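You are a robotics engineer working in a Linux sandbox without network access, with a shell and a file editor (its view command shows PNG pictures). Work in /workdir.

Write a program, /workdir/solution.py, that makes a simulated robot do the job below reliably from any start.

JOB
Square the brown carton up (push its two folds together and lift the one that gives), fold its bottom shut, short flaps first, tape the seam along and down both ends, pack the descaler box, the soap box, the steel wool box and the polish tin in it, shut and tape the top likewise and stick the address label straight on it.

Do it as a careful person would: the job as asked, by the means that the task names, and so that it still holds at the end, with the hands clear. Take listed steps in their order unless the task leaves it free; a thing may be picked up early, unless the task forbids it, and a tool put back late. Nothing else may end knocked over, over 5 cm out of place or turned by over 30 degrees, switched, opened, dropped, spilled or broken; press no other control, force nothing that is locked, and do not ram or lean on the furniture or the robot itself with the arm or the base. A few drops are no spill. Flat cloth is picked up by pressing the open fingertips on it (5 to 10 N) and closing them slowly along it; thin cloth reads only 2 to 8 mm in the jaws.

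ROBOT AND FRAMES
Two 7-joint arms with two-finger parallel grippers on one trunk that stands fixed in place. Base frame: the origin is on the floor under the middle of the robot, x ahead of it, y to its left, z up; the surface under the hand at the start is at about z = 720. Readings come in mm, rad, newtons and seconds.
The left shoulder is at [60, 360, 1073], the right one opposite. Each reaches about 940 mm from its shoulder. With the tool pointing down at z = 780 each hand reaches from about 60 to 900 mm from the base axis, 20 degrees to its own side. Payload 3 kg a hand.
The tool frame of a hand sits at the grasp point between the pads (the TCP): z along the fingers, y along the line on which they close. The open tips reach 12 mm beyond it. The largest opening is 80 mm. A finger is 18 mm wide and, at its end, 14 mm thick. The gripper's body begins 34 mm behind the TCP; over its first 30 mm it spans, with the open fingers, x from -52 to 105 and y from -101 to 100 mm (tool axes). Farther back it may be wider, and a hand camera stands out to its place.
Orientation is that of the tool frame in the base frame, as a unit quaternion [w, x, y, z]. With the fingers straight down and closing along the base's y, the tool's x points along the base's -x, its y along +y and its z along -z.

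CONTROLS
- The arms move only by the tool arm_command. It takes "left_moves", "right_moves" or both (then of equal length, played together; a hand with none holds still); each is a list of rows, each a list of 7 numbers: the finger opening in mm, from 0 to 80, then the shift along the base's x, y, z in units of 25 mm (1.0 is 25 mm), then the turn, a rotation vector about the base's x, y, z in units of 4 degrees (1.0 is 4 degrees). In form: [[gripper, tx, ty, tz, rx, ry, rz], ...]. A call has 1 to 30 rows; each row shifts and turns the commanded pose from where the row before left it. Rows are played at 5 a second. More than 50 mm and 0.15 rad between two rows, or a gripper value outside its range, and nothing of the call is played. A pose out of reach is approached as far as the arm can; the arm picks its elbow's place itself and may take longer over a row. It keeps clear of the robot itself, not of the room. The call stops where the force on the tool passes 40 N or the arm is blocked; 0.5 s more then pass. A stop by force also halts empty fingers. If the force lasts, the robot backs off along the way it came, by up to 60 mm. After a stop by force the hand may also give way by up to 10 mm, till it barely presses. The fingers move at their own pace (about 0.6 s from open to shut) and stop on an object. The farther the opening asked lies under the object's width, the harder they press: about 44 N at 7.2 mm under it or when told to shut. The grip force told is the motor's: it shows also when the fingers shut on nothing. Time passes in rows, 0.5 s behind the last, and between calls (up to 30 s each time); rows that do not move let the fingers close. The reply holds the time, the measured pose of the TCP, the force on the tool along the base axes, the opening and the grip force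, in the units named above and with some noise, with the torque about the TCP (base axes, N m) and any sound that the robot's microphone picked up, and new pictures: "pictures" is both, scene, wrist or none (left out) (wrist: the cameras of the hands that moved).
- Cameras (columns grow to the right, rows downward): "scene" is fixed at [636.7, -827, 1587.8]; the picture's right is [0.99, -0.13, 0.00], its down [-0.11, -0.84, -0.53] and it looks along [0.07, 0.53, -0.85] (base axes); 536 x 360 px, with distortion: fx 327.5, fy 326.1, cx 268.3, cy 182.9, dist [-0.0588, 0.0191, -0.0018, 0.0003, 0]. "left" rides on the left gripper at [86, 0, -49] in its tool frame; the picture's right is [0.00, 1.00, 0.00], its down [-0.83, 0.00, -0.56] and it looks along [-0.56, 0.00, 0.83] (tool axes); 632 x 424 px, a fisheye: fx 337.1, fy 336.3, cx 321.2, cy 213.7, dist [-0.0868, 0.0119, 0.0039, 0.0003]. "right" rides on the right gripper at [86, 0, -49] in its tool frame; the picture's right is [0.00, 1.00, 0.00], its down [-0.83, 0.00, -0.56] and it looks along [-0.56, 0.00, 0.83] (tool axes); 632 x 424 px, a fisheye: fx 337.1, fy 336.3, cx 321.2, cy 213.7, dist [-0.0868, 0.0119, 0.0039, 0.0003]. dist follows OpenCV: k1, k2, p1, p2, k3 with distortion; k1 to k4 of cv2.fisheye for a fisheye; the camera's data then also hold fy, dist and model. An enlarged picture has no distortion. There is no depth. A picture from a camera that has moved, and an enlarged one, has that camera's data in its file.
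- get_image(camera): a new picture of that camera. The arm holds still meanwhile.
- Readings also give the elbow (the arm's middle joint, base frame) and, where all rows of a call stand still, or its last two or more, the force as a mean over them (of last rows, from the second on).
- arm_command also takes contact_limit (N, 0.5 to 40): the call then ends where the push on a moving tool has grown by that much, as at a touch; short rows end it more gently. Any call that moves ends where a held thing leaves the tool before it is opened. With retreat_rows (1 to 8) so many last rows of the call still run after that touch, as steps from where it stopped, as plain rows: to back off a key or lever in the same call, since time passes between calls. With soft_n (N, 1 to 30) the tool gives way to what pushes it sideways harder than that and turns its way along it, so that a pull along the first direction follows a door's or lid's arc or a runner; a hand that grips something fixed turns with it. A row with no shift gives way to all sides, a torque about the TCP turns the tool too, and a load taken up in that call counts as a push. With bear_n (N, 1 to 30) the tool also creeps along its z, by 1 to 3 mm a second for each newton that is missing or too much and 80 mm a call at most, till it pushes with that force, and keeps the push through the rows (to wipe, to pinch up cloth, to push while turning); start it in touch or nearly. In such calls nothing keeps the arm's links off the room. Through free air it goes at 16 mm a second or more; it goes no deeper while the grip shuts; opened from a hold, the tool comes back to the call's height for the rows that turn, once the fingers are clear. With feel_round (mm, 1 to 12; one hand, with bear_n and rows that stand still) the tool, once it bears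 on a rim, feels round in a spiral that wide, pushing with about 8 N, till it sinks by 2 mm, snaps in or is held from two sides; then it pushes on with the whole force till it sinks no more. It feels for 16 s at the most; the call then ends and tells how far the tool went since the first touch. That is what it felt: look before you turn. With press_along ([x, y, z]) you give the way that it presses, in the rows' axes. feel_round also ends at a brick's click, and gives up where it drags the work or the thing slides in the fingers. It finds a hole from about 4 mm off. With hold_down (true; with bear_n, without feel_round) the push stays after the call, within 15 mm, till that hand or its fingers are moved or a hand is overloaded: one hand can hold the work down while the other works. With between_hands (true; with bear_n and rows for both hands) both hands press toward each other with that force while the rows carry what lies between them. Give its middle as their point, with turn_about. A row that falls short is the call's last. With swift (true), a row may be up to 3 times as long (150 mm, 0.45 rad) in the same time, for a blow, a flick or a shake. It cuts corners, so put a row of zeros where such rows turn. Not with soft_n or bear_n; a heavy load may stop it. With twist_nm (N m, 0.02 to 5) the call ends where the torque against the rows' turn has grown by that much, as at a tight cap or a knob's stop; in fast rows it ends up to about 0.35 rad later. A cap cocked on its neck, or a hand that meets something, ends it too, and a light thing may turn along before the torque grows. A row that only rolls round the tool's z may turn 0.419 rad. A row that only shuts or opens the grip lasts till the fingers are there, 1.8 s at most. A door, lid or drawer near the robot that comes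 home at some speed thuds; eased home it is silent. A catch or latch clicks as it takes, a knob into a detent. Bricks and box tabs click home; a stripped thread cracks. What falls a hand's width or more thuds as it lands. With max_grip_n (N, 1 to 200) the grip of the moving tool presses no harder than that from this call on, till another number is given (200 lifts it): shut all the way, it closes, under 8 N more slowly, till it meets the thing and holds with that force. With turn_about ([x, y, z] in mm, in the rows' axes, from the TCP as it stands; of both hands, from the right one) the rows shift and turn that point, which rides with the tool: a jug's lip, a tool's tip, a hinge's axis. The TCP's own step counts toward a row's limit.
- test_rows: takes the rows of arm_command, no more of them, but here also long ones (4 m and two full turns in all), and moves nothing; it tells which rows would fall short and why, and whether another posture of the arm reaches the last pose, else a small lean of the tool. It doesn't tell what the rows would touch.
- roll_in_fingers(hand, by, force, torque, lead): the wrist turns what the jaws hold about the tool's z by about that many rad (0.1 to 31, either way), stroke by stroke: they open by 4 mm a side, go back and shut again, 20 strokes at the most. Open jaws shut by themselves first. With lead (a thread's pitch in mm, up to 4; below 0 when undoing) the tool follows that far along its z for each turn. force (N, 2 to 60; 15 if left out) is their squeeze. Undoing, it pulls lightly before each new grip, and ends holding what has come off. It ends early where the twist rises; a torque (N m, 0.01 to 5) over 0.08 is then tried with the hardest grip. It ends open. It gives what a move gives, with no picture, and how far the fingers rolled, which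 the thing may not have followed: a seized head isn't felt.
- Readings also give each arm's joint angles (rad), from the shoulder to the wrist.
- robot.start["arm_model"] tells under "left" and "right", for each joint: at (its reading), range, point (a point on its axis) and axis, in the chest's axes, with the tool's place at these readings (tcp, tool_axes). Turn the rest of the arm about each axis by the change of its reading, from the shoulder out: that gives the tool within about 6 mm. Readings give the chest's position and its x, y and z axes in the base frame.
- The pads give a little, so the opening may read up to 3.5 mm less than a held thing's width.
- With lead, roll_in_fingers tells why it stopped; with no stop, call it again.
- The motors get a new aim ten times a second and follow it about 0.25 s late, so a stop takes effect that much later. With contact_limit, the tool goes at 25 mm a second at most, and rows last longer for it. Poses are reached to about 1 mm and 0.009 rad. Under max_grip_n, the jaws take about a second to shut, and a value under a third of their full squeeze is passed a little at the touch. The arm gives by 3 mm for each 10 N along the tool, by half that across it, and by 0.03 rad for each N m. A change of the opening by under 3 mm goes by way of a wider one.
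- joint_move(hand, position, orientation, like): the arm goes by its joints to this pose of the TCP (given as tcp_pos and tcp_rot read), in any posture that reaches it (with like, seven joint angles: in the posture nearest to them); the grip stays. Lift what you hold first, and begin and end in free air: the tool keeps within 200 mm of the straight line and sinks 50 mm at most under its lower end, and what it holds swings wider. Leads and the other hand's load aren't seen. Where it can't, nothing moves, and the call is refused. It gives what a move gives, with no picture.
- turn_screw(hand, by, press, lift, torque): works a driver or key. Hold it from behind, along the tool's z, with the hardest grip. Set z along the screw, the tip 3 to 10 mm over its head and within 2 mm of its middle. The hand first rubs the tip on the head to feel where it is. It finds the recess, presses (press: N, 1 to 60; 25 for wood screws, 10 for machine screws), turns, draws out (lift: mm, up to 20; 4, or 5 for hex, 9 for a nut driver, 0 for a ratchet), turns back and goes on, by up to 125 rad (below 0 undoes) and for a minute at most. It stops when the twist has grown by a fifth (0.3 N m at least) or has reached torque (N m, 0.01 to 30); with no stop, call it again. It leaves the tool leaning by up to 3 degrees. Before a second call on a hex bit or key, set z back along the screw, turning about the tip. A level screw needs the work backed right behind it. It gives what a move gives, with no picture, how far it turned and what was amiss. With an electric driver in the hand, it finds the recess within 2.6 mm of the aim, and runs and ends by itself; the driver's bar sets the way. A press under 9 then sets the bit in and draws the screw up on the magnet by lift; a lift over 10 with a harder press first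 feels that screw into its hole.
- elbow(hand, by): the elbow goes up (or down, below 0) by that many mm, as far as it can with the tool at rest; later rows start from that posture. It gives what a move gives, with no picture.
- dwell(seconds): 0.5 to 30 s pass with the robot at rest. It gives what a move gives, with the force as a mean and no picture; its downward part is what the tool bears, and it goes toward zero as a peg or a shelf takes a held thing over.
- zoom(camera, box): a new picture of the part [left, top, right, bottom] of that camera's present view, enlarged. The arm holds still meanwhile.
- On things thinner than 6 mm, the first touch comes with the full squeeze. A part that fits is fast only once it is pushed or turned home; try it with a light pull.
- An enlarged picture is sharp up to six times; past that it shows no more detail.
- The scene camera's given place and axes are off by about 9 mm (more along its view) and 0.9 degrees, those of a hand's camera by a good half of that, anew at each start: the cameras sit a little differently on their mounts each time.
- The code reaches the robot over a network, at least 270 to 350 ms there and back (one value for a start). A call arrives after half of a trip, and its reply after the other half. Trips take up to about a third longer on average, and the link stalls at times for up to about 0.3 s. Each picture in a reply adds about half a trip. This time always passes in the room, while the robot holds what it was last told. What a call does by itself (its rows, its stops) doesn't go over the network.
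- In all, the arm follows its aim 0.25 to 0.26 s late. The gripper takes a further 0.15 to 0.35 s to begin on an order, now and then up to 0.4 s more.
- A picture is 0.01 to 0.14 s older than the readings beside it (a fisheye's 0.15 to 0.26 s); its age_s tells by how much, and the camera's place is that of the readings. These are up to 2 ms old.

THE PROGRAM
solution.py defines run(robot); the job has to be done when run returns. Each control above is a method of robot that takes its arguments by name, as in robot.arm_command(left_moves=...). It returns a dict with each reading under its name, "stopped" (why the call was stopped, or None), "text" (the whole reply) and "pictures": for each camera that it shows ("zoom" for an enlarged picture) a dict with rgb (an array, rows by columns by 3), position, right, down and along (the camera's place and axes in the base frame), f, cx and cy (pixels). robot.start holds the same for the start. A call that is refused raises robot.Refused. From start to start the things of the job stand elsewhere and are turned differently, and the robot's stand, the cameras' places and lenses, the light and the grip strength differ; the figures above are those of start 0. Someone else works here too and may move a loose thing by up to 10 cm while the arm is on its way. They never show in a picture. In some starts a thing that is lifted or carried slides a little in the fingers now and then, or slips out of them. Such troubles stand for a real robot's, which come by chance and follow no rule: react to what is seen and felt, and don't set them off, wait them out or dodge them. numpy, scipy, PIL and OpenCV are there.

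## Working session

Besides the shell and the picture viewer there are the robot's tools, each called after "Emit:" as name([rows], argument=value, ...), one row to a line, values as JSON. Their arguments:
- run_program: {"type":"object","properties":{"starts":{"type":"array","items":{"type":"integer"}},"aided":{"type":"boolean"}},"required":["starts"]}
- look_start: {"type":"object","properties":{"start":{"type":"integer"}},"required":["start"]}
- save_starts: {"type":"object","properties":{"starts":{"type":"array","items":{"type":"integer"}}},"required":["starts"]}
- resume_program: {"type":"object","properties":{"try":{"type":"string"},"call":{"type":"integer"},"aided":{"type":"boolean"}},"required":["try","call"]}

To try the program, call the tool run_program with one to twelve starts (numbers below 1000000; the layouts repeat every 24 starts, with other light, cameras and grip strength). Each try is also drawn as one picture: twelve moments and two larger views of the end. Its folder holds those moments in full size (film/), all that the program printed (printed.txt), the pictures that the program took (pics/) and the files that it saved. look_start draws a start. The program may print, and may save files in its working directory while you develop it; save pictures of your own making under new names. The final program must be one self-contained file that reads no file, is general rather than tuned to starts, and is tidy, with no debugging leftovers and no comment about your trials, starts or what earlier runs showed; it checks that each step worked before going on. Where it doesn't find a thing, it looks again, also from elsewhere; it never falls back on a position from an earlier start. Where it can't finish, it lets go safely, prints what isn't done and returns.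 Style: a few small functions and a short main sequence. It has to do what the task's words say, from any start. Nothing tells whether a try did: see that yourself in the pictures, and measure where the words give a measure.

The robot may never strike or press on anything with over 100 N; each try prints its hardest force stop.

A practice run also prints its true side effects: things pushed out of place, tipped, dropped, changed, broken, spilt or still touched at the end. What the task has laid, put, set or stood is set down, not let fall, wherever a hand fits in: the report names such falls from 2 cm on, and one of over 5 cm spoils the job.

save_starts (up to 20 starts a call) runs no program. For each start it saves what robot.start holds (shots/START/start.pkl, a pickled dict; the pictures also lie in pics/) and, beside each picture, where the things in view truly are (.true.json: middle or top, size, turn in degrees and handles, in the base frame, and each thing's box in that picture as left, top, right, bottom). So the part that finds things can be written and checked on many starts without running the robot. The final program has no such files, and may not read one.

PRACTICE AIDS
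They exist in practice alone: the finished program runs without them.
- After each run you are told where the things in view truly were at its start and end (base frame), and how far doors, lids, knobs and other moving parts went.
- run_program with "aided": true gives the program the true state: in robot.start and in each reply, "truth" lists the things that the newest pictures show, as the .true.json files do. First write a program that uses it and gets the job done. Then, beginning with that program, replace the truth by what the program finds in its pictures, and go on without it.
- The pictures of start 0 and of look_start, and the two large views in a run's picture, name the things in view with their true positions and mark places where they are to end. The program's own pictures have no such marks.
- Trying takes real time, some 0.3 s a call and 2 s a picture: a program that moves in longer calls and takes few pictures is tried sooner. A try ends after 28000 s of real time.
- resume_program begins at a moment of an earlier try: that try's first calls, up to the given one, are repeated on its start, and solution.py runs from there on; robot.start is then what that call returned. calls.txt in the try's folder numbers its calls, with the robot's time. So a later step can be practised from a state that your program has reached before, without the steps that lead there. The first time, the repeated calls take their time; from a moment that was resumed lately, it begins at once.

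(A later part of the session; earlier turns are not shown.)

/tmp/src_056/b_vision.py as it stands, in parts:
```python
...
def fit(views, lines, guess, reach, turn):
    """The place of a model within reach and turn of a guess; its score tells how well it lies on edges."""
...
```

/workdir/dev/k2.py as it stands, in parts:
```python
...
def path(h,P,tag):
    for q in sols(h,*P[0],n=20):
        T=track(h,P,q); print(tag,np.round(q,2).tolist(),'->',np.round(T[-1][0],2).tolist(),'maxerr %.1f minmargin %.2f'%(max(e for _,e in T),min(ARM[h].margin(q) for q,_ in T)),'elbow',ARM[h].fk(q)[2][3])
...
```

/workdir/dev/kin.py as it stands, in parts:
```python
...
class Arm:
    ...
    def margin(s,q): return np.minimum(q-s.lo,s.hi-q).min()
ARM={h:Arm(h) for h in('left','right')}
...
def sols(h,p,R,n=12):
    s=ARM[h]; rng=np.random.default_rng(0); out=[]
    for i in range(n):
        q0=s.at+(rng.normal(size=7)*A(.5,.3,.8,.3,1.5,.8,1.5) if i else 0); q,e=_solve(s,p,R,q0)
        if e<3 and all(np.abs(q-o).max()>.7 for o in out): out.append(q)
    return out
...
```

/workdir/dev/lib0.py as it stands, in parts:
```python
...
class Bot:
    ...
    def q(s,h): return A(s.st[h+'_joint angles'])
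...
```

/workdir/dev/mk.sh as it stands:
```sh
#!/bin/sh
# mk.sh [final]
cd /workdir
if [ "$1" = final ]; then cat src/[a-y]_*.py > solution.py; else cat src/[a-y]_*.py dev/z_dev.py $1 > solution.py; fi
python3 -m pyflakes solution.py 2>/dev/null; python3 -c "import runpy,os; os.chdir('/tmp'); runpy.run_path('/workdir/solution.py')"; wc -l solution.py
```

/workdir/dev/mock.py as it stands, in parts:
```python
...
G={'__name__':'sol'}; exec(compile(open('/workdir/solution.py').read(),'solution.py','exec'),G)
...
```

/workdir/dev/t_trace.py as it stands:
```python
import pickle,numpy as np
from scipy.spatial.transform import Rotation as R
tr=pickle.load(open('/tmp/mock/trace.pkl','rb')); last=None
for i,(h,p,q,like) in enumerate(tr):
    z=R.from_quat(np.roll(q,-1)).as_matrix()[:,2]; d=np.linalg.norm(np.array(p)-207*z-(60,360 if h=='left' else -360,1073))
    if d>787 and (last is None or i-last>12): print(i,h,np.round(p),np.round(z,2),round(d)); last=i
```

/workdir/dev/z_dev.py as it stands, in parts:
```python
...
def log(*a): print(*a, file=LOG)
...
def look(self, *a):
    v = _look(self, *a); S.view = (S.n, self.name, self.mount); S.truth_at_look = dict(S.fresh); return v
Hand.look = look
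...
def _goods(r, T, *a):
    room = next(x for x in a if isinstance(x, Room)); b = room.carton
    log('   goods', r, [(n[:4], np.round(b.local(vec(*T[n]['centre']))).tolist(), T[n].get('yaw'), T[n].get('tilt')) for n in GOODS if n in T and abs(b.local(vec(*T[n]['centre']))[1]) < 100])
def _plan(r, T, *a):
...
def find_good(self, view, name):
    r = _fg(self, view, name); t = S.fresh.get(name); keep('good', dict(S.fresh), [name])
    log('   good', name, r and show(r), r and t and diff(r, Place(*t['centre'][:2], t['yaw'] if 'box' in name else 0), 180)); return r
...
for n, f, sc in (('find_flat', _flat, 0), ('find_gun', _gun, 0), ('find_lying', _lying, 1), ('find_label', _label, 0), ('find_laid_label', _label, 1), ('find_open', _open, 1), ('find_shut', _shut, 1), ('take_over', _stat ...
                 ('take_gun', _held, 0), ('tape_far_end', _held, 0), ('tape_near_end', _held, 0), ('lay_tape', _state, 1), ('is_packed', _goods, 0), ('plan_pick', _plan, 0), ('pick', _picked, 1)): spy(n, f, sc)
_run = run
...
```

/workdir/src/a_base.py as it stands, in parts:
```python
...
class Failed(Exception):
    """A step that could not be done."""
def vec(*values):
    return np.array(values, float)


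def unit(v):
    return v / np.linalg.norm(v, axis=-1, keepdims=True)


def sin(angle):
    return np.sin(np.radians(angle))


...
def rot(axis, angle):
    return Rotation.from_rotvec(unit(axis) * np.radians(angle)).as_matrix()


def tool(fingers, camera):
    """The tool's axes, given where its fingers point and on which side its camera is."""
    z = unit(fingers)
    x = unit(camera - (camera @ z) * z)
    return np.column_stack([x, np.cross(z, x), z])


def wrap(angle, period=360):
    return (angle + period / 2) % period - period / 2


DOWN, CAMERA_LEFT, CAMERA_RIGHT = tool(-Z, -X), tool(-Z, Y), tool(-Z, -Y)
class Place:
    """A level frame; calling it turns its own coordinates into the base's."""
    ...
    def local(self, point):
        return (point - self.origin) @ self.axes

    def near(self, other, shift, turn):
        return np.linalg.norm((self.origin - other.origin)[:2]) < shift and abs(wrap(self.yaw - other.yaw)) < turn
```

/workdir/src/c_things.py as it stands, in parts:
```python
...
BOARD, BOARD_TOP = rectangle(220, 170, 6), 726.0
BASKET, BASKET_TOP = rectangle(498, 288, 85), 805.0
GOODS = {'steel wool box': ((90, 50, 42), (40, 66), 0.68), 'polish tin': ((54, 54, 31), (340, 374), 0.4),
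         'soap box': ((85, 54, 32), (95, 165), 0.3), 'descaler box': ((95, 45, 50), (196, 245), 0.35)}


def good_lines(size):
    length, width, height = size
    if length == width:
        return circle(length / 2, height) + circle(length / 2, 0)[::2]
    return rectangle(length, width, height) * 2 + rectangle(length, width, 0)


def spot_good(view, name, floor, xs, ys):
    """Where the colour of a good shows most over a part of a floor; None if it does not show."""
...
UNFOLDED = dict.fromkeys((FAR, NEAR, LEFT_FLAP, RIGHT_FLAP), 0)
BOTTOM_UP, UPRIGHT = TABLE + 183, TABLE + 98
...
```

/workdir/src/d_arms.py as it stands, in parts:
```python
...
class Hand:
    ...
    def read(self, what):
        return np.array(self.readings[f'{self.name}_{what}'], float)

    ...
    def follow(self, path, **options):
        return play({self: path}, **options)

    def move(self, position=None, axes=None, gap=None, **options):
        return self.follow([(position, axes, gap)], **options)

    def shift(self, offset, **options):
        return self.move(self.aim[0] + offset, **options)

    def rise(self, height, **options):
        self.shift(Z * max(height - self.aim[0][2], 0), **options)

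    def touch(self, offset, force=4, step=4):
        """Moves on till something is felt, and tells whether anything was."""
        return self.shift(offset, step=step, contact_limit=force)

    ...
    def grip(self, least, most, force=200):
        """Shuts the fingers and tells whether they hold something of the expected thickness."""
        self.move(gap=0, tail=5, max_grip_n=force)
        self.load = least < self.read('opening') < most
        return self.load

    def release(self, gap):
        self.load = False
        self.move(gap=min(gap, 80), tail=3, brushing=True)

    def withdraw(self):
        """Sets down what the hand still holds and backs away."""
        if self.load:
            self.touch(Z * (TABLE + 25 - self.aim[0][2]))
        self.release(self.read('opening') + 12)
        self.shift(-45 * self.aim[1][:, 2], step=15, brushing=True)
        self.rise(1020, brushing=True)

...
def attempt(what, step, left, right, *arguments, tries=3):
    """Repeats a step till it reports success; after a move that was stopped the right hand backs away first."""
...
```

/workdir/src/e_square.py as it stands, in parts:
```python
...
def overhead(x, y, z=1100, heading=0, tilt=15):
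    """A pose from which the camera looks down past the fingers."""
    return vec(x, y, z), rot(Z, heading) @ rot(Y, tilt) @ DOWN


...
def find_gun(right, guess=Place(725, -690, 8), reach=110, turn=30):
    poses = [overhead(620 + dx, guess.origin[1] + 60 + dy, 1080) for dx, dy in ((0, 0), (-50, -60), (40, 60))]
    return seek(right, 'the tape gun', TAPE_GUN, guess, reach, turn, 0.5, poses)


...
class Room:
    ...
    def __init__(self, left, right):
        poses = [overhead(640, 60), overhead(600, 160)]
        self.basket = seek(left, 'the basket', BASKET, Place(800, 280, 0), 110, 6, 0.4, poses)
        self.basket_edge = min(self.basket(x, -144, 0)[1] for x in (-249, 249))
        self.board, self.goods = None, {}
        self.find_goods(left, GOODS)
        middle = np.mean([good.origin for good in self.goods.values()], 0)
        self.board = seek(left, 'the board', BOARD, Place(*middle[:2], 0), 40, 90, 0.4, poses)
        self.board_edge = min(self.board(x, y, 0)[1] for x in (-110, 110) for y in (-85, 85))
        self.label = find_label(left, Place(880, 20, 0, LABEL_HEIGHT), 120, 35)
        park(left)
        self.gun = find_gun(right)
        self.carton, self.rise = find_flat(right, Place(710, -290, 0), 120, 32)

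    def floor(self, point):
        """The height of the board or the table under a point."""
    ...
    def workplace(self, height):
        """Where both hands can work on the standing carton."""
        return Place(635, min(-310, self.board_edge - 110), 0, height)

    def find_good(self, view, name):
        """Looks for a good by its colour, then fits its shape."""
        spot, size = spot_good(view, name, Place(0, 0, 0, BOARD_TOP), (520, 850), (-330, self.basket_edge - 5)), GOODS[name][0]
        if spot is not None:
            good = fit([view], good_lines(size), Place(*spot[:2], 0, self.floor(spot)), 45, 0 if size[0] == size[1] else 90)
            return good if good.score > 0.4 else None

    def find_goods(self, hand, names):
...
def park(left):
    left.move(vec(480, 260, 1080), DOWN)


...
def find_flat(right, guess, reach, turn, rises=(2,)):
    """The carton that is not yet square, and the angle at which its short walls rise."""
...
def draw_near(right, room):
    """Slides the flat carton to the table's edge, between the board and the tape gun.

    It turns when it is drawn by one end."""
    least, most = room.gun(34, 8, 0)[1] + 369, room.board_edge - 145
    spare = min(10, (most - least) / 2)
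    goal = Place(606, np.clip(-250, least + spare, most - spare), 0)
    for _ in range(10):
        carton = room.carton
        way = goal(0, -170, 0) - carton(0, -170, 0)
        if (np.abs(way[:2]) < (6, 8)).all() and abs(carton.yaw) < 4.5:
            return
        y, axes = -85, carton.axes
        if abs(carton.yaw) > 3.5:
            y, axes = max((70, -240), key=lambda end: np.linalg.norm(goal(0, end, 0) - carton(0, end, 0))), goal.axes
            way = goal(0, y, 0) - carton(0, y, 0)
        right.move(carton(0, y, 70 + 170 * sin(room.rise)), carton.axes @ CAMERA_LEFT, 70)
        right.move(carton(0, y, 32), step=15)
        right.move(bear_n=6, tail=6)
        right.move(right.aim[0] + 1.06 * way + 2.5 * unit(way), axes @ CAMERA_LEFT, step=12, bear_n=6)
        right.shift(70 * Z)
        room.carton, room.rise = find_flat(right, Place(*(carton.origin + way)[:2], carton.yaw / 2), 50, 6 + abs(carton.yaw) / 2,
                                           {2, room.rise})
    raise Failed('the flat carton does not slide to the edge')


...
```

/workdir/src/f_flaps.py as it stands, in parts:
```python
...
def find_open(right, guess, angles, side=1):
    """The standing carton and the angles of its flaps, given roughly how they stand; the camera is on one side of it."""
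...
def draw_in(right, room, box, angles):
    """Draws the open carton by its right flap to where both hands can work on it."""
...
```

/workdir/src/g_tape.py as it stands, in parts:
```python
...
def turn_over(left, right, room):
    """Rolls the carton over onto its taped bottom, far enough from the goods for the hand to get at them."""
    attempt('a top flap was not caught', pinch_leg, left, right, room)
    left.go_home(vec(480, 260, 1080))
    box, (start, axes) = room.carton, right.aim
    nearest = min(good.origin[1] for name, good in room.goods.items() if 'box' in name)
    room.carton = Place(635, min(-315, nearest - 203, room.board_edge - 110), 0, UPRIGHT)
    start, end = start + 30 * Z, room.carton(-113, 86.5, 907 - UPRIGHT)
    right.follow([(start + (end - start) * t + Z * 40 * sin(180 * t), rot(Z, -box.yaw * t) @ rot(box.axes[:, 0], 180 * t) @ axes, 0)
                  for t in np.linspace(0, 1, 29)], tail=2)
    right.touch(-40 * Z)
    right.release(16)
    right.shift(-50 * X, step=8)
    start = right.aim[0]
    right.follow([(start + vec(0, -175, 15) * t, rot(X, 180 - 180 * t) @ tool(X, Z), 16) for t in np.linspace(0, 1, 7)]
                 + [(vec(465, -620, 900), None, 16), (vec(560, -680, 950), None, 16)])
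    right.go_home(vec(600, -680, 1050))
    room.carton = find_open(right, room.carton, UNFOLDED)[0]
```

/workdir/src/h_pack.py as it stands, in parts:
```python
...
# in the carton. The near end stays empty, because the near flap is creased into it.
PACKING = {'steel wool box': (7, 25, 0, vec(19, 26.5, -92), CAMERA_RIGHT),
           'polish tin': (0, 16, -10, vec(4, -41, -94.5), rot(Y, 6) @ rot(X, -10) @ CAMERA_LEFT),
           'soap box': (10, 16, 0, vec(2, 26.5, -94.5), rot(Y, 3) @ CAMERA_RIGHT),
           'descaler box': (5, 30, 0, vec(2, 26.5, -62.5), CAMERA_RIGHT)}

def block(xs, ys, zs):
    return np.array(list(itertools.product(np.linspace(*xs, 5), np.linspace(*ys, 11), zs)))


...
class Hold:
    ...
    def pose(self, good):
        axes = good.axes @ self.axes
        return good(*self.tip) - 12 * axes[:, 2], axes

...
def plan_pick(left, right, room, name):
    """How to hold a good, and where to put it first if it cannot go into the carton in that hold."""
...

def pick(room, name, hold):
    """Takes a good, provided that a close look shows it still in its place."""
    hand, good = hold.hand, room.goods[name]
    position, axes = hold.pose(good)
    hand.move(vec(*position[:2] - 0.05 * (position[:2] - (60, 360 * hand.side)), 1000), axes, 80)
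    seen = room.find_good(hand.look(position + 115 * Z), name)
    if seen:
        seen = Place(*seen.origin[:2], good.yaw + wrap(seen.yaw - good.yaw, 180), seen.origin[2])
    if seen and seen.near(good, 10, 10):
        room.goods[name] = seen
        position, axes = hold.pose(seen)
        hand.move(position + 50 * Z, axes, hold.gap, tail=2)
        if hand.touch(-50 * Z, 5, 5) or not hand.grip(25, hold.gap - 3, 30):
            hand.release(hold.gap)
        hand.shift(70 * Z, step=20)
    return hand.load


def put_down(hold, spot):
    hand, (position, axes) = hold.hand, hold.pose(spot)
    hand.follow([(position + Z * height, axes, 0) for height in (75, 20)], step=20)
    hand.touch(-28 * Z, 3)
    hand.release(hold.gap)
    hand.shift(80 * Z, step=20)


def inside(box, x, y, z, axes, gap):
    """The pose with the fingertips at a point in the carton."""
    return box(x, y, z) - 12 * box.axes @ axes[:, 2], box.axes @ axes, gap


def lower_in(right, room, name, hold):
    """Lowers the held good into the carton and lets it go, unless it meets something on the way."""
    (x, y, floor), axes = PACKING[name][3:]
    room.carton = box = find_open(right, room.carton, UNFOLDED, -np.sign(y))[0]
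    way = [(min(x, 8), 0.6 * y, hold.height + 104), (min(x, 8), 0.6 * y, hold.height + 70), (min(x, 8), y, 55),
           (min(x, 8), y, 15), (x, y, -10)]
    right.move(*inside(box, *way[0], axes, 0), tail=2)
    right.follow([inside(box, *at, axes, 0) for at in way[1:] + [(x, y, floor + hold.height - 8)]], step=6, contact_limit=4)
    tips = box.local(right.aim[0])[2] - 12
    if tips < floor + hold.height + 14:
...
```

```bash
cd /workdir && python3 - <<'EOF'
import re
def sub(f, a, b):
    s = open(f).read()
    assert s.count(a) == 1, (f, a[:60], s.count(a))
    open(f, 'w').write(s.replace(a, b))

e = 'src/e_square.py'
sub(e, """        poses = [overhead(640, 60), overhead(600, 160)]
""", """        self.gun = find_gun(right)
        self.carton, self.rise = find_flat(right, Place(710, -290, 0), 120, 32)
        poses = [overhead(640, 60), overhead(600, 160)]
""")
sub(e, """        park(left)
        self.gun = find_gun(right)
        self.carton, self.rise = find_flat(right, Place(710, -290, 0), 120, 32)

""", """        park(left)

""")
sub(e, '''        """Where both hands can work on the standing carton."""
        return Place(635, min(-310, self.board_edge - 110), 0, height)
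''', '''        """Where both hands can work on the standing carton; for packing, it leaves the hand room beside the goods."""
        boxes = [good.origin[1] - 205 for name, good in self.goods.items() if name != TIN and height == UPRIGHT]
        return Place(635, min(-310, self.board_edge - 110, *boxes), 0, height)
''')
sub(e, """        spot, size = spot_good(view, name, Place(0, 0, 0, BOARD_TOP), (520, 850), (-330, self.basket_edge - 5)), GOODS[name][0]
        if spot is not None:
            good = fit([view], good_lines(size), Place(*spot[:2], 0, self.floor(spot)), 45, 0 if size[0] == size[1] else 90)
            return good if good.score > 0.4 else None
""", """        spot = spot_good(view, name, Place(0, 0, 0, BOARD_TOP), (520, 850), (self.carton.origin[1] + 95, self.basket_edge - 5))
        if spot is None:
            return None
        good = fit([view], good_lines(GOODS[name][0]), Place(*spot[:2], 0, self.floor(spot)), 45, 90 * (name != TIN))
        return Place(*good.origin[:2], good.yaw * (name != TIN), good.origin[2]) if good.score > 0.4 else None
""")
sub(e, '''    It turns when it is drawn by one end."""''', '''    Drawn off its middle, it turns on the way."""''')
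sub(e, """        y, axes = -85, carton.axes
        if abs(carton.yaw) > 3.5:
            y, axes = max((70, -240), key=lambda end: np.linalg.norm(goal(0, end, 0) - carton(0, end, 0))), goal.axes
            way = goal(0, y, 0) - carton(0, y, 0)
        right.move(carton(0, y, 70 + 170 * sin(room.rise)), carton.axes @ CAMERA_LEFT, 70)
        right.move(carton(0, y, 32), step=15)
        right.move(bear_n=6, tail=6)
        right.move(right.aim[0] + 1.06 * way + 2.5 * unit(way), axes @ CAMERA_LEFT, step=12, bear_n=6)
        right.shift(70 * Z)
        room.carton, room.rise = find_flat(right, Place(*(carton.origin + way)[:2], carton.yaw / 2), 50, 6 + abs(carton.yaw) / 2,
                                           {2, room.rise})
""", """        ways = {y: goal(0, y, 0) - carton(0, y, 0) for y in range(-240, 71, 5)}
        y = min(ways, key=lambda y: abs(carton.yaw - (y + 85) * ways[y][0] / 815)) if abs(carton.yaw) > 3 else -85
        right.move(carton(0, y, 70 + 170 * sin(room.rise)), carton.axes @ CAMERA_LEFT, 70)
        right.move(carton(0, y, 32), step=15)
        right.move(bear_n=8, tail=6)
        right.move(right.aim[0] + 1.06 * ways[y] + 2.5 * unit(ways[y]), CAMERA_LEFT, step=12, bear_n=8)
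        right.shift(70 * Z)
        guess = Place(*(0.2 * carton.origin + 0.8 * goal.origin)[:2], carton.yaw / 3)
        room.carton, room.rise = find_flat(right, guess, 25 + 0.6 * np.linalg.norm(way), 8 + abs(carton.yaw), {2, room.rise})
""")

c = 'src/c_things.py'
sub(c, """GOODS = {'steel wool box': ((90, 50, 42), (40, 66), 0.68), 'polish tin': ((54, 54, 31), (340, 374), 0.4),
         'soap box': ((85, 54, 32), (95, 165), 0.3), 'descaler box': ((95, 45, 50), (196, 245), 0.35)}
""", """
# The goods' sizes, ranges of hue and least saturations.
TIN, STEEL_WOOL, SOAP, DESCALER = 'polish tin', 'steel wool box', 'soap box', 'descaler box'
GOODS = {TIN: ((54, 54, 31), (340, 374), 0.4), STEEL_WOOL: ((90, 50, 42), (40, 66), 0.68),
         SOAP: ((85, 54, 32), (95, 165), 0.3), DESCALER: ((95, 45, 50), (196, 245), 0.35)}
""")

g = 'src/g_tape.py'
sub(g, """    nearest = min(good.origin[1] for name, good in room.goods.items() if 'box' in name)
    room.carton = Place(635, min(-315, nearest - 203, room.board_edge - 110), 0, UPRIGHT)
    start, end = start + 30 * Z, room.carton(-113, 86.5, 907 - UPRIGHT)
""", """    room.carton = room.workplace(UPRIGHT)
    start, end = start + 30 * Z, room.carton(-134, 92, 907 - UPRIGHT)
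""")
sub(g, "right.shift(-50 * X, step=8)", "right.shift(-34 * X, step=8)")
sub(g, '''"""Rolls the carton over onto its taped bottom, far enough from the goods for the hand to get at them."""''', '''"""Rolls the carton over onto its taped bottom."""''')

h = 'src/h_pack.py'
s = open(h).read()
a = s.index("PACKING = {"); b = s.index("def block")
s = s[:a] + """PACKING = {TIN: (0, 16, -15, vec(4, -47, -94.5), rot(Y, 6) @ rot(X, -15) @ CAMERA_LEFT),
           STEEL_WOOL: (7, 25, 0, vec(19, 28, -92), CAMERA_RIGHT),
           SOAP: (10, 16, 0, vec(2, 26.5, -94.5), rot(Y, 3) @ CAMERA_RIGHT),
           DESCALER: (5, 30, 0, vec(2, 26.5, -62.5), CAMERA_RIGHT)}


""" + s[b:]
s = s.replace("vec(19, 28, -92)", "vec(19, 26.5, -92)")
a = s.index("def pick(")
s = s[:a] + '''def pick(room, name, hold):
    """Takes a good, provided that a close look shows it still in its place."""
    hand, good = hold.hand, room.goods[name]
    position, axes = hold.pose(good)
    hand.move(vec(*position[:2] - 0.05 * (position[:2] - (60, 360 * hand.side)), 1000), axes, 80)
    seen = room.find_good(hand.look(position + 115 * Z), name)
    if seen:
        room.goods[name] = seen = Place(*seen.origin[:2], good.yaw + wrap(seen.yaw - good.yaw, 180), seen.origin[2])
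    if seen and seen.near(good, 14, 12):
        position, axes = hold.pose(seen)
        hand.move(position + 50 * Z, axes, hold.gap, tail=2)
        if hand.touch(-50 * Z, 5, 5) or not hand.grip(25, hold.gap - 3, 30):
            hand.release(hold.gap)
        hand.shift(70 * Z, step=20)
    return hand.load


def put_down(hold, spot):
    hand, (position, axes) = hold.hand, hold.pose(spot)
    hand.follow([(position + Z * height, axes, 0) for height in (75, 20)], step=20)
    hand.touch(-28 * Z, 3)
    hand.release(hold.gap)
    hand.shift(80 * Z, step=20)


def inside(box, x, y, z, axes, gap):
    """The pose with the fingertips at a point in the carton."""
    return box(x, y, z) - 12 * box.axes @ axes[:, 2], box.axes @ axes, gap


def look_in(right, room, name):
    """Finds the carton anew, and tells where a good shows in it; None if it does not."""
    _, y, floor = PACKING[name][3]
    room.carton = box = find_open(right, room.carton, UNFOLDED, -np.sign(y))[0]
    spot = spot_good(right.view, name, Place(*box.origin[:2], box.yaw, UPRIGHT + floor), (-115, 115), (-80, 80))
    return None if spot is None else box.local(spot)


def lower_in(right, room, name, hold):
    """Lowers the held good into the carton and lets it go, unless it meets something on the way."""
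    (x, y, floor), axes = PACKING[name][3:]
    room.carton = box = find_open(right, room.carton, UNFOLDED, -np.sign(y))[0]
    way = [(min(x, 8), 0.6 * y, hold.height + 104), (min(x, 8), 0.6 * y, hold.height + 70), (min(x, 8), y, 55),
           (min(x, 8), y, 15), (x, y, -10)]
    right.move(*inside(box, *way[0], axes, 0), tail=2)
    right.follow([inside(box, *at, axes, 0) for at in way[1:] + [(x, y, floor + hold.height - 8)]], step=6, contact_limit=4)
    tips = box.local(right.aim[0])[2] - 12
    if tips < floor + hold.height + 14:
        right.release(right.read('opening') + 9)
    right.follow([inside(box, *at, axes, None) for at in way[::-1] if at[2] > tips] + [inside(box, 0, 0, 230, axes, None)],
                 step=20, brushing=True)
    return not right.load


def push_to_far_end(left, right, room):
    """The hand is too wide to reach the carton's end, so the fingers push the steel wool box there as they open."""
    def tip(x, z, lean, gap):
        return inside(room.carton, x, 26.5, z, rot(Y, lean) @ CAMERA_RIGHT, gap)
    spot = look_in(right, room, STEEL_WOOL)
    if spot is None or spot[0] > 76:
        return spot is not None
    x = np.clip(spot[0] - 49, -32, 4)
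    lean = np.interp(x, (-32, -8), (17, 0))
    right.follow([tip(4, 130, 0, 0), tip(4, 10, 0, 0), tip(x, -36, lean, 0)], step=20, tail=3, max_grip_n=200)
    if not right.move(*tip(x, -66, lean, 0), step=5, contact_limit=3):
        right.follow([tip(12, -66, 0, 0)] + [tip(12, -66, 0, gap) for gap in range(8, 73, 8)], step=4, tail=3, brushing=True)
    right.follow([tip(4, -36, 0, 40), tip(4, 130, 0, 40), tip(0, 230, 0, 40)], step=20, brushing=True)
    return False


def relay(left, right, room, name, hold, spot):
    """Brings a good to a better place on the table."""
    if hold.hand is left:
        right.move(vec(560, -400, 1080), DOWN)
    try:
        if pick(room, name, hold):
            put_down(hold, spot)
            room.goods[name] = spot
    except Stopped:
        hold.hand.withdraw()
    hold.hand.rise(1000)
    park(left)


def carry_in(right, room, name, hold):
    right.rise(990, step=30)
    heading = wrap(room.goods[name].yaw + hold.turn) + 90 * np.sign(PACKING[name][3][1])
    right.move(*overhead(620, (right.aim[0][1] + room.carton.origin[1]) / 2, 1040, heading / 2, 0))
    if not any(lower_in(right, room, name, hold) for _ in range(3)):
        position, axes = hold.pose(room.goods[name])
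        right.move(axes=DOWN)
        right.move(position + 220 * Z, axes)
        put_down(hold, room.goods[name])
        raise Failed(f'the {name} does not go into the carton')


def pack(left, right, room, name):
    """Packs one good, by way of a better place on the table if the right hand cannot take it straight."""
    hold, spot = plan_pick(left, right, room, name)
    if spot:
        relay(left, right, room, name, hold, spot)
        if room.goods[name] is spot:
            return False
    elif pick(room, name, hold):
        carry_in(right, room, name, hold)
    right.rise(1000)
    if look_in(right, room, name) is not None:
        return True
    room.find_goods(right, room.goods)
    return False


def pack_goods(left, right, room):
    for name in PACKING:
        room.carton = draw_in(right, room, room.carton, UNFOLDED)[0]
        attempt(f'the {name} was not packed', pack, left, right, room, name, tries=7)
        if name == STEEL_WOOL:
            attempt(f'the {name} does not slide to the far end', push_to_far_end, left, right, room, tries=5)
        del room.goods[name]
'''
open(h, 'w').write(s)

z = 'dev/z_dev.py'
sub(z, "S.view = (S.n, self.name, self.mount)", "S.view = (S.n, self.name, self.mount, v.picture)")
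sub(z, "('is_packed', _goods, 0)", "('look_in', _goods, 0)")
sub(z, "log('   goods', r, [", "log('   goods', r if r is None else np.round(r).tolist(), [")
EOF
grep -n "def draw_in" -A 16 src/f_flaps.py; python3 dev/t_plan.py
```

```text
21:def draw_in(right, room, box, angles):
22-    """Draws the open carton by its right flap to where both hands can work on it."""
23-    goal = room.workplace(box.origin[2])
24-    for _ in range(3):
25-        if box.near(goal, 20, 6) and box.origin[1] > min(-335, goal.origin[1] - 8):
26-            return box, angles
27-        right.move(box(0, -86.5, 125), box.axes @ DOWN, 36)
28-        if not right.touch(-50 * Z) and right.grip(1.5, 5):
29-            right.move(goal(0, -86.5, 75), DOWN, step=8, tail=2)
30-        right.release(36)
31-        right.shift(80 * Z)
32-        box, angles = find_open(right, goal, angles)
33-    raise Failed('the carton does not come to its place')
34-
35-
36-def arc(radius, angle):
37-    return vec(radius * sin(angle), radius * cos(angle))
0 box-380 bsk205 po:Rt0h16r-0p-15 st:Rt0h25r-0p0 so:Rt0h16r-0p0 de:Rt0h30r-0p0 4s
1 box-315 bsk305 po:Rt60h16r-6p-9 st:Rt0h25r6p0 so:Rt0h16r-0p0 de:Rt0h30r-0p0 3s
2 box-315 bsk305 po:Rt0h16r-0p-15 st:Rt0h25r-0p0 so:Rt0h16r-0p0 de:Rt0h30r6p0 3s
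3 box-315 bsk305 po:Rt0h16r-0p-15 st:Lt0h28r-6p0->(623,76,78,0) st:Rt0h25r-0p0 so:Rt0h16r-0p0 de:Rt0h30r-0p0 6s
4 box-335 bsk205 po:Rt0h16r-0p-15 st:Rt0h25r-0p0 so:Rt0h16r-0p0 de:Rt0h36r-0p0 5s
5 box-315 bsk355 po:Rt0h16r-0p-15 st:Rt0h25r-0p0 so:Rt0h16r12p0->(647,88,-14,6) so:Rt0h16r-0p0 de:Lt0h30r-0p0->(719,64,-14,6) de:Rt0h30r-0p-6 7s
6 box-315 bsk305 po:Rt60h16r0p-15 st:Rt0h25r-0p0 so:Rt0h16r-12p0->(683,64,82,6) so:Rt0h16r-0p0 de:Rt0h30r-0p0 8s
7 box-315 bsk355 po:Rt0h16r-0p-15 st:Rt0h25r-0p0 so:Rt0h16r18p0->(623,88,-3,6) so:Rt0h16r-0p0 de:Lt0h36r-0p0->(707,88,-3,6) de:Rt0h30r-0p-6 9s
8 box-315 bsk305 po:Rt0h16r-0p-15 st:Rt0h25r-0p0 so:Rt0h18r12p0->(623,40,-5,6) so:Rt0h16r-0p0 de:Rt0h30r6p-6 6s
9 box-315 bsk355 po:Rt0h16r-0p-15 st:Rt0h25r-0p0 so:Rt0h16r18p0->(623,88,-5,6) so:Rt0h16r-0p0 de:Lt0h36r-0p0->(707,88,-5,6) de:Rt0h30r-0p-6 8s
10 box-315 bsk305 po:Rt0h16r-0p-15 st:Rt0h25r-0p0 so:Rt0h16r12p0->(647,40,0,6) so:Rt0h16r-0p0 de:Lt0h36r-0p0->(743,40,0,6) de:Rt0h30r-0p-6 8s
11 box-340 bsk205 po:Rt-60h16r-0p-15 st:Rt0h25r-0p0 so:Rt0h16r-0p0 de:Rt0h30r-0p0 5s
12 box-315 bsk305 po:Rt0h16r-0p-15 st:Rt0h25r-0p0 so:Rt0h16r-0p0 de:Rt0h30r-0p0 6s
13 box-315 bsk305 po:Rt0h16r-0p-15 st:Rt0h25r-0p0 so:Rt0h16r12p0->(623,40,-2,6) so:Rt0h16r-0p0 de:Rt0h30r6p-6 6s
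14 box-315 bsk305 po:Rt0h16r-0p-15 st:Rt0h25r-0p0 so:Rt0h16r-0p0 de:Rt0h30r-0p0 4s
15 box-315 bsk305 po:Rt0h16r-0p-15 st:Rt0h25r-0p0 so:Rt0h16r-0p0 de:Rt0h30r-0p-6 4s
16 box-315 bsk305 po:Rt30h16r-0p-15 st:Rt0h25r-0p0 so:Rt0h16r-18p0->(731,52,53,6) so:Rt0h16r-0p-6 de:Rt0h30r-0p0 4s
17 box-315 bsk205 po:Rt0h16r-0p-15 st:Rt0h25r-0p0 so:Rt0h16r18p0->(659,-56,-2,6) so:Rt0h16r-0p0 de:Rt0h30r6p0 6s
18 box-315 bsk255 po:Rt0h16r-0p-15 st:Rt0h25r-0p0 so:Rt0h18r12p0->(599,-8,-10,6) so:Rt0h16r-0p0 de:Rt0h36r-0p0 6s
19 box-315 bsk305 po:Rt0h16r-0p-15 st:Rt0h25r-0p0 so:Rt0h18r12p0->(635,40,-16,6) so:Rt0h16r-0p0 de:Rt0h30r6p-6 6s
20 box-315 bsk305 po:Rt0h16r-0p-15 st:Rt0h25r-0p0 so:Rt0h16r12p0->(623,40,0,6) so:Rt0h16r-0p0 de:Rt0h30r6p-6 6s
```

```bash
cd /workdir && cat > dev/mock_more.py <<'EOF'
_pd=G['put_down']
def pd(hold,spot):
    _pd(hold,spot); MOVED[sys._getframe(1).f_locals['name']]=spot
G['put_down']=pd
G['spot_good']=lambda v,n,fl,xs,ys,c=[0]:(c.append(0),fl(20 if len(c)<5 else 90,0,0))[1]
G['_br']=lambda v,l,c=[0]:(c.append(0),200 if len(c)%2==0 else 50)[1]
EOF
sh dev/mk.sh && python3 dev/mock.py 9 && python3 dev/t_trace.py; grep -c push_to /tmp/mock/log.txt
python3 - <<'EOF'
import sys; sys.path.insert(0,'/workdir/dev')
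from kin import *
import glob
exec(open('/workdir/src/a_base.py').read())
for y in (-218,-290):
    P=[(vec(467,y,887)+vec(0,-175,15)*t, rot(X,180-180*t)@tool(X,Z)) for t in np.linspace(0,1,7)]
    for p,Rm in P:
        S=sols('right',p,Rm,6); print(p.round(),[ (round(ARM['right'].margin(q),2), round(q[3],2)) for q in S])
print(ARM['right'].hi, ARM['right'].lo)
EOF
```

```text
1416 solution.py
441 914s withdraw:378  l[480,260,1080] F[0,0,0] M[0.0,0.0,0.0] g34.0  
442 916s withdraw:379  l[480,260,1125] F[0,0,0] M[0.0,0.0,0.0] g34.0  
443 917s withdraw:380  l[480,260,1125] F[0,0,0] M[0.0,0.0,0.0] g34.0  
END 443 ([755.0, -222.0, 722.0], -84.0, 0) {'backwall': 178}
Stopped: the label is not straight. Not done: stick the label on
clock 916.6000000000007
1237 left [ 750. -199. 1006.] [ 0.   -0.77 -0.64] 801
1250 left [ 852. -314.  924.] [ 0.   -0.77 -0.64] 945
1274 right [ 726. -237.  757.] [ 0.1  -0.99  0.  ] 789
1287 right [ 758. -247.  744.] [ 0.1  -0.99  0.  ] 817
1300 right [ 758. -247.  774.] [ 0.1  -0.99  0.  ] 805
1574 right [722.  49. 990.] [-0.  0. -1.] 788
2882 right [829. -66. 894.] [ 0.09  0.16 -0.98] 796
2895 right [901. 103. 811.] [-0.  0. -1.] 961
2908 right [872. 102. 809.] [ 0. -0. -1.] 936
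2921 right [842. 102. 806.] [ 0.  0. -1.] 910
2934 right [813. 101. 803.] [ 0.  0. -1.] 885
4
[ 467. -218.  887.] []
[ 467. -247.  890.] []
[ 467. -276.  892.] [(np.float64(0.05), np.float64(2.97))]
[ 467. -306.  894.] [(np.float64(0.07), np.float64(2.97)), (np.float64(0.12), np.float64(2.92))]
[ 467. -335.  897.] [(np.float64(0.07), np.float64(2.97)), (np.float64(0.12), np.float64(2.92))]
[ 467. -364.  900.] [(np.float64(0.1), np.float64(2.94)), (np.float64(0.09), np.float64(2.95))]
[ 467. -393.  902.] [(np.float64(0.11), np.float64(2.93)), (np.float64(0.13), np.float64(2.91))]
[ 467. -290.  887.] []
[ 467. -319.  890.] []
[ 467. -348.  892.] []
[ 467. -378.  894.] [(np.float64(0.03), np.float64(3.0)), (np.float64(0.1), np.float64(2.94))]
[ 467. -407.  897.] [(np.float64(0.06), np.float64(2.98)), (np.float64(0.13), np.float64(2.91))]
[ 467. -436.  900.] [(np.float64(0.09), np.float64(2.95)), (np.float64(0.15), np.float64(2.89))]
[ 467. -465.  902.] [(np.float64(0.11), np.float64(2.93)), (np.float64(0.09), np.float64(2.95)), (np.float64(0.15), np.float64(2.88))]
[2.9 1.7 2.9 3.  2.9 3.1 2.1] [-2.9 -1.7 -2.9  0.1 -2.9 -0.6 -3.6]
```

```bash
cd /workdir && grep -A9 "turn_over:993" runs/057_start0/log.txt | cut -c1-220
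```

```text
176 450s turn_over:993  r[522,-296,904] F[0,0,-1] M[0.1,0.2,0.0] g2.9  
177 451s turn_over:993  r[522,-296,904] F[0,0,-1] M[0.1,0.1,-0.0] g2.9  
178 453s turn_over:995  r[523,-295,888] F[0,0,0] M[0.1,-0.1,0.0] g2.8 touch 
179 455s turn_over:996  r[524,-296,888] F[0,0,0] M[-0.0,-0.0,-0.0] g15.8  
180 457s turn_over:997  r[473,-296,888] F[1,0,-1] M[-0.0,0.0,-0.0] g15.8  
181 465s turn_over:999  r[494,-637,915] F[0,1,0] M[0.0,-0.0,-0.0] g15.8  
182 466s turn_over:999  r[560,-680,952] F[0,0,0] M[0.0,-0.0,-0.0] g15.8  
183 470s turn_over:1001 J r[599,-680,1050] F[0,0,0] M[-0.0,0.0,0.0] g15.8 q[-0.5,0.3,0.0,1.8,-0.0,1.1,-0.5]  
184 473s turn_over/find_open:702  r[637,-380,1073] F[0,1,-1] M[0.0,0.0,-0.0] g79.7  
   box ('(654.6,-392.6/-1.6 s0.46)', [0.0, 10.5]) ([654.0, -305.0, 772.0], -2.0, 90) {'leftT': 10, 'backwall': 92, 'leftB': 92, 'frontB': 90}
       ERR(0.6,-1.0/0.4)
```

Emit:
run_program(starts=[9,0,3,12], aided=true)

```text
start 9: the program ran to its end; ended at 245 s after 91 calls; force stops 0; side effects: none; picture: runs/058_start9/film.png
truly, at the start (base frame, mm): brown carton middle [755.0, -222.0, 722.0], turned -84.0 degrees; descaler box middle [737.0, 139.0, 751.0], turned -5.0 degrees; brown carton inside top [710.0, -227.0, 808.0], turned -84.0 degrees; soap box middle [627.0, 148.0, 742.0], turned -5.0 degrees; steel wool box middle [729.0, 48.0, 747.0], turned -5.0 degrees; polish tin middle [620.0, 56.0, 741.0], turned -95.0 degrees; address label middle [857.0, 102.0, 795.0], turned -89.0 degrees; brown carton front bottom flap middle [661.0, -232.0, 722.0], turned to 0.0 degrees (shut 90.0, open 0.0); brown carton left bottom flap middle [661.0, -197.0, 729.0], turned to 0.0 degrees (shut 90.0, open 0.0); orange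 t-shirt middle [678.0, 365.0, 751.0]; grey board middle [678.0, 99.0, 723.0], turned -95.0 degrees; brown carton back bottom flap middle [680.0, -401.0, 732.0], turned to 0.0 degrees (shut 90.0, open 0.0); brown carton right bottom flap middle [687.0, -435.0, 725.0], turned to -0.0 degrees (shut 90.0, open 0.0); wash basket middle [800.0, 355.0, 762.0], turned -90.0 degrees; brown carton left wall middle [751.0, -187.0, 729.0], turned to 2.0 degrees (shut 90.0, open 0.0); brown carton back wall middle [773.0, -391.0, 732.0], turned to 178.0 degrees (shut 90.0, open 0.0)
truly, at the end (base frame, mm): brown carton middle [632.0, -214.0, 722.0], turned -89.0 degrees; descaler box middle [737.0, 139.0, 751.0], turned -5.0 degrees; brown carton inside top [588.0, -215.0, 808.0], turned -89.0 degrees; soap box middle [627.0, 148.0, 742.0], turned -5.0 degrees; steel wool box middle [729.0, 48.0, 747.0], turned -5.0 degrees; polish tin middle [620.0, 56.0, 741.0], turned -95.0 degrees; address label middle [857.0, 102.0, 795.0], turned -89.0 degrees; brown carton back bottom flap middle [542.0, -384.0, 753.0], turned to -0.1 degrees (shut 90.0, open 0.0); brown carton right bottom flap middle [546.0, -420.0, 736.0], turned to 0.0 degrees (shut 90.0, open 0.0); brown carton back wall middle [635.0, -382.0, 753.0], turned to 170.7 degrees (shut 90.0, open 0.0); brown carton right wall middle [636.0, -418.0, 736.0], turned to 9.3 degrees (shut 90.0, open 0.0); brown carton front bottom flap middle [538.0, -216.0, 722.0], turned to 0.1 degrees (shut 90.0, open 0.0); brown carton left bottom flap middle [541.0, -179.0, 739.0], turned to 0.0 degrees (shut 90.0, open 0.0); brown carton back top flap middle [729.0, -380.0, 753.0], turned to 0.0 degrees (shut 90.0, open 0.0); brown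 carton left wall middle [631.0, -178.0, 739.0], turned to 9.3 degrees (shut 90.0, open 0.0); brown carton right top flap middle [726.0, -416.0, 736.0], turned to 0.0 degrees (shut 90.0, open 0.0)
truly, parts that move: brown carton front bottom flap turns from 90 (shut) to 0 (open) degrees: 0 at the start, 0 to 0.2 on the way, 0.1 at the end; brown carton left bottom flap turns from 90 (shut) to 0 (open) degrees: 0 at the start, 0 to 0 on the way, 0 at the end; brown carton back bottom flap turns from 90 (shut) to 0 (open) degrees: 0 at the start, -0.1 to 0 on the way, -0.1 at the end; brown carton right bottom flap turns from 90 (shut) to 0 (open) degrees: -0 at the start, -0.9 to 1 on the way, 0 at the end; brown carton left wall turns from 90 (shut) to 0 (open) degrees: 2 at the start, 2 to 52.3 on the way, 9.3 at the end; brown carton back wall turns from 90 (shut) to 0 (open) degrees: 178 at the start, 127.7 to 178 on the way, 170.7 at the end; brown carton back top flap turns from 90 (shut) to 0 (open) degrees: 0 at the start, 0 to 0 on the way, 0 at the end; brown carton front top flap turns from 90 (shut) to 0 (open) degrees: 0 at the start, 0 to 0.6 on the way, 0.3 at the end
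Stopped: stopped in row 7 (right hand): the arm was blocked (forearm on something outside); the commanded pose is now the measured one. Not done: square the carton up, fold the bottom shut, tape the bottom, turn the carton over, pack the goods, fold the top shut, tape the top, stick the label on

start 0: the program ran to its end; ended at 766 s after 323 calls; force stops 0; side effects: none; picture: runs/058_start0/film.png
truly, at the start (base frame, mm): brown carton middle [672.0, -384.0, 722.0], turned -93.0 degrees; descaler box middle [629.0, -163.0, 751.0], turned 173.0 degrees; brown carton inside top [627.0, -382.0, 808.0], turned -93.0 degrees; soap box middle [738.0, -177.0, 742.0], turned 173.0 degrees; steel wool box middle [641.0, -71.0, 747.0], turned 173.0 degrees; polish tin middle [750.0, -85.0, 741.0], turned 83.0 degrees; address label middle [875.0, -74.0, 795.0], turned -79.0 degrees; brown carton back bottom flap middle [570.0, -549.0, 732.0], turned to 0.0 degrees (shut 90.0, open 0.0); brown carton front bottom flap middle [578.0, -380.0, 722.0], turned to 0.0 degrees (shut 90.0, open 0.0); brown carton left bottom flap middle [584.0, -345.0, 729.0], turned to 0.0 degrees (shut 90.0, open 0.0); orange t-shirt middle [678.0, 215.0, 751.0]; brown carton back wall middle [664.0, -554.0, 732.0], turned to 178.0 degrees (shut 90.0, open 0.0); grey board middle [689.0, -125.0, 723.0], turned 83.0 degrees; brown carton left wall middle [673.0, -349.0, 729.0], turned to 2.0 degrees (shut 90.0, open 0.0); wash basket middle [800.0, 205.0, 762.0], turned -90.0 degrees; label feeder middle [900.0, -69.0, 757.0], turned -79.0 degrees
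truly, at the end (base frame, mm): brown carton middle [632.0, -280.0, 772.0], turned 0.0 degrees; descaler box middle [638.0, -333.0, 781.0], turned -90.0 degrees; brown carton inside top [632.0, -367.0, 728.0], turned 0.0 degrees; soap box middle [639.0, -330.0, 740.0], turned -90.0 degrees; steel wool box middle [725.0, -341.0, 748.0], turned -90.0 degrees; polish tin middle [640.0, -411.0, 739.0], turned -10.0 degrees; address label middle [875.0, -74.0, 795.0], turned -79.0 degrees; brown carton front top flap middle [632.0, -279.0, 866.0], turned to -1.4 degrees (shut 90.0, open 0.0); brown carton back top flap middle [637.0, -453.0, 866.0], turned to 0.2 degrees (shut 90.0, open 0.0); brown carton left top flap middle [521.0, -366.0, 861.0], turned to 11.2 degrees (shut 90.0, open 0.0); brown carton right top flap middle [757.0, -367.0, 862.0], turned to -1.4 degrees (shut 90.0, open 0.0); orange t-shirt middle [678.0, 215.0, 751.0]; brown carton back wall middle [637.0, -453.0, 772.0], turned to 91.8 degrees (shut 90.0, open 0.0); brown carton left wall middle [512.0, -367.0, 772.0], turned to 88.2 degrees (shut 90.0, open 0.0); brown carton right wall middle [756.0, -367.0, 772.0], turned to 88.2 degrees (shut 90.0, open 0.0)
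truly, parts that move: brown carton back bottom flap turns from 90 (shut) to 0 (open) degrees: 0 at the start, -3.1 to 90.4 on the way, 90 at the end; brown carton front bottom flap turns from 90 (shut) to 0 (open) degrees: 0 at the start, 0 to 90.4 on the way, 90.2 at the end; brown carton left bottom flap turns from 90 (shut) to 0 (open) degrees: 0 at the start, 0 to 156.9 on the way, 90 at the end; brown carton back wall turns from 90 (shut) to 0 (open) degrees: 178 at the start, 46.6 to 178 on the way, 91.8 at the end; brown carton left wall turns from 90 (shut) to 0 (open) degrees: 2 at the start, 2 to 133.4 on the way, 88.2 at the end; brown carton left top flap turns from 90 (shut) to 0 (open) degrees: 0 at the start, 0 to 25.5 on the way, 11.2 at the end; brown carton front top flap turns from 90 (shut) to 0 (open) degrees: 0 at the start, -1.5 to 1.2 on the way, -1.4 at the end; brown carton back top flap turns from 90 (shut) to 0 (open) degrees: 0 at the start, 0 to 2.7 on the way, 0.2 at the end
Stopped: the carton does not come to its place. Not done: fold the top shut, tape the top, stick the label on

start 3: the program ran to its end; ended at 556 s after 228 calls; force stops 0; side effects: none; picture: runs/058_start3/film.png
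truly, at the start (base frame, mm): brown carton middle [711.0, -297.0, 722.0], turned -75.0 degrees; descaler box middle [702.0, 74.0, 751.0], turned 78.0 degrees; brown carton inside top [668.0, -309.0, 808.0], turned -75.0 degrees; soap box middle [678.0, -33.0, 742.0], turned 78.0 degrees; steel wool box middle [792.0, 54.0, 747.0], turned 78.0 degrees; polish tin middle [768.0, -53.0, 741.0], turned -12.0 degrees; address label middle [907.0, 71.0, 795.0], turned -84.0 degrees; orange t-shirt middle [678.0, 315.0, 751.0]; grey board middle [734.0, 11.0, 723.0], turned -12.0 degrees; brown carton left bottom flap middle [615.0, -288.0, 729.0], turned to 0.0 degrees (shut 90.0, open 0.0); brown carton front bottom flap middle [620.0, -322.0, 722.0], turned to 0.0 degrees (shut 90.0, open 0.0); wash basket middle [800.0, 305.0, 762.0], turned -90.0 degrees; brown carton back bottom flap middle [666.0, -486.0, 732.0], turned to 0.0 degrees (shut 90.0, open 0.0); brown carton left wall middle [701.0, -264.0, 729.0], turned to 2.0 degrees (shut 90.0, open 0.0); label feeder middle [933.0, 74.0, 757.0], turned -84.0 degrees
truly, at the end (base frame, mm): brown carton middle [619.0, -373.0, 856.0], turned 2.0 degrees; descaler box middle [702.0, 74.0, 751.0], turned 78.0 degrees; brown carton inside top [616.0, -286.0, 901.0], turned 2.0 degrees; soap box middle [678.0, -33.0, 742.0], turned 78.0 degrees; steel wool box middle [792.0, 54.0, 747.0], turned 78.0 degrees; polish tin middle [768.0, -53.0, 741.0], turned -12.0 degrees; address label middle [907.0, 71.0, 795.0], turned -84.0 degrees; brown carton back bottom flap middle [620.0, -234.0, 933.0], turned to 53.3 degrees (shut 90.0, open 0.0); brown carton front bottom flap middle [617.0, -338.0, 933.0], turned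 to 53.5 degrees (shut 90.0, open 0.0); brown carton left bottom flap middle [540.0, -290.0, 901.0], turned to 93.5 degrees (shut 90.0, open 0.0); brown carton right bottom flap middle [697.0, -282.0, 902.0], turned to 91.9 degrees (shut 90.0, open 0.0); brown carton back wall middle [619.0, -199.0, 856.0], turned to 92.2 degrees (shut 90.0, open 0.0); brown carton left wall middle [497.0, -290.0, 856.0], turned to 87.8 degrees (shut 90.0, open 0.0); brown carton right wall middle [741.0, -282.0, 856.0], turned to 87.8 degrees (shut 90.0, open 0.0); brown carton back top flap middle [619.0, -200.0, 763.0], turned to 1.7 degrees (shut 90.0, open 0.0); brown carton left top flap middle [497.0, -290.0, 767.0], turned to 0.0 degrees (shut 90.0, open 0.0)
truly, parts that move: brown carton left bottom flap turns from 90 (shut) to 0 (open) degrees: 0 at the start, 0 to 155.2 on the way, 93.5 at the end; brown carton front bottom flap turns from 90 (shut) to 0 (open) degrees: 0 at the start, 0 to 90.4 on the way, 53.5 at the end; brown carton back bottom flap turns from 90 (shut) to 0 (open) degrees: 0 at the start, -3.1 to 90.3 on the way, 53.3 at the end; brown carton left wall turns from 90 (shut) to 0 (open) degrees: 2 at the start, 2 to 132.8 on the way, 87.8 at the end; brown carton back wall turns from 90 (shut) to 0 (open) degrees: 178 at the start, 47.2 to 178 on the way, 92.2 at the end; brown carton left top flap turns from 90 (shut) to 0 (open) degrees: 0 at the start, 0 to 0 on the way, 0 at the end; brown carton front top flap turns from 90 (shut) to 0 (open) degrees: 0 at the start, -1.6 to 1.9 on the way, -0.3 at the end; brown carton back top flap turns from 90 (shut) to 0 (open) degrees: 0 at the start, 0 to 4.1 on the way, 1.7 at the end
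Stopped: the tape does not take. Not done: tape the bottom, turn the carton over, pack the goods, fold the top shut, tape the top, stick the label on

start 12: the program ran to its end; ended at 874 s after 368 calls; force stops 0; side effects: none; picture: runs/058_start12/film.png
truly, at the start (base frame, mm): brown carton middle [709.0, -298.0, 722.0], turned -89.0 degrees; descaler box middle [634.0, -58.0, 751.0], turned -170.0 degrees; brown carton inside top [665.0, -299.0, 808.0], turned -89.0 degrees; soap box middle [743.0, -40.0, 742.0], turned -170.0 degrees; steel wool box middle [619.0, 32.0, 747.0], turned -170.0 degrees; polish tin middle [727.0, 51.0, 741.0], turned 100.0 degrees; address label middle [872.0, 68.0, 795.0], turned -108.0 degrees; brown carton back bottom flap middle [618.0, -470.0, 732.0], turned to 0.0 degrees (shut 90.0, open 0.0); grey board middle [681.0, -5.0, 723.0], turned 100.0 degrees; brown carton right bottom flap middle [623.0, -505.0, 725.0], turned to -0.0 degrees (shut 90.0, open 0.0); brown carton front bottom flap middle [615.0, -300.0, 722.0], turned to 0.0 degrees (shut 90.0, open 0.0); brown carton left bottom flap middle [619.0, -265.0, 729.0], turned to 0.0 degrees (shut 90.0, open 0.0); brown carton back wall middle [712.0, -468.0, 732.0], turned to 178.0 degrees (shut 90.0, open 0.0); orange t-shirt middle [678.0, 315.0, 751.0]; brown carton right wall middle [712.0, -504.0, 725.0], turned to 2.0 degrees (shut 90.0, open 0.0); brown carton left wall middle [709.0, -263.0, 729.0], turned to 2.0 degrees (shut 90.0, open 0.0)
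truly, at the end (base frame, mm): brown carton middle [626.0, -224.0, 772.0], turned -1.0 degrees; descaler box middle [634.0, -280.0, 781.0], turned -91.0 degrees; soap box middle [632.0, -274.0, 740.0], turned -91.0 degrees; steel wool box middle [719.0, -278.0, 748.0], turned -89.0 degrees; polish tin middle [632.0, -359.0, 739.0], turned 9.0 degrees; address label middle [872.0, 68.0, 795.0], turned -108.0 degrees; brown carton left top flap middle [514.0, -309.0, 862.0], turned to 10.3 degrees (shut 90.0, open 0.0); brown carton back top flap middle [631.0, -398.0, 866.0], turned to -0.2 degrees (shut 90.0, open 0.0); brown carton front top flap middle [626.0, -224.0, 866.0], turned to -0.1 degrees (shut 90.0, open 0.0); brown carton right top flap middle [751.0, -311.0, 862.0], turned to -1.2 degrees (shut 90.0, open 0.0); brown carton left wall middle [507.0, -310.0, 772.0], turned to 87.9 degrees (shut 90.0, open 0.0); brown carton back wall middle [631.0, -397.0, 772.0], turned to 92.1 degrees (shut 90.0, open 0.0); brown carton left bottom flap middle [550.0, -308.0, 726.0], turned to 90.0 degrees (shut 90.0, open 0.0); brown carton back bottom flap middle [631.0, -354.0, 722.0], turned to 90.0 degrees (shut 90.0, open 0.0); brown carton front bottom flap middle [626.0, -267.0, 722.0], turned to 90.2 degrees (shut 90.0, open 0.0); brown carton right wall middle [750.0, -312.0, 772.0], turned to 87.9 degrees (shut 90.0, open 0.0)
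truly, parts that move: brown carton back bottom flap turns from 90 (shut) to 0 (open) degrees: 0 at the start, -3.1 to 90.3 on the way, 90 at the end; brown carton right bottom flap turns from 90 (shut) to 0 (open) degrees: -0 at the start, -0.8 to 155.9 on the way, 90 at the end; brown carton front bottom flap turns from 90 (shut) to 0 (open) degrees: 0 at the start, 0 to 90.4 on the way, 90.2 at the end; brown carton left bottom flap turns from 90 (shut) to 0 (open) degrees: 0 at the start, 0 to 157 on the way, 90 at the end; brown carton back wall turns from 90 (shut) to 0 (open) degrees: 178 at the start, 46.1 to 178 on the way, 92.1 at the end; brown carton right wall turns from 90 (shut) to 0 (open) degrees: 2 at the start, 2 to 133.9 on the way, 87.9 at the end; brown carton left wall turns from 90 (shut) to 0 (open) degrees: 2 at the start, 2 to 133.9 on the way, 87.9 at the end; brown carton left top flap turns from 90 (shut) to 0 (open) degrees: 0 at the start, 0 to 27.2 on the way, 10.3 at the end
Stopped: a short flap does not stay down. Not done: fold the top shut, tape the top, stick the label on
```

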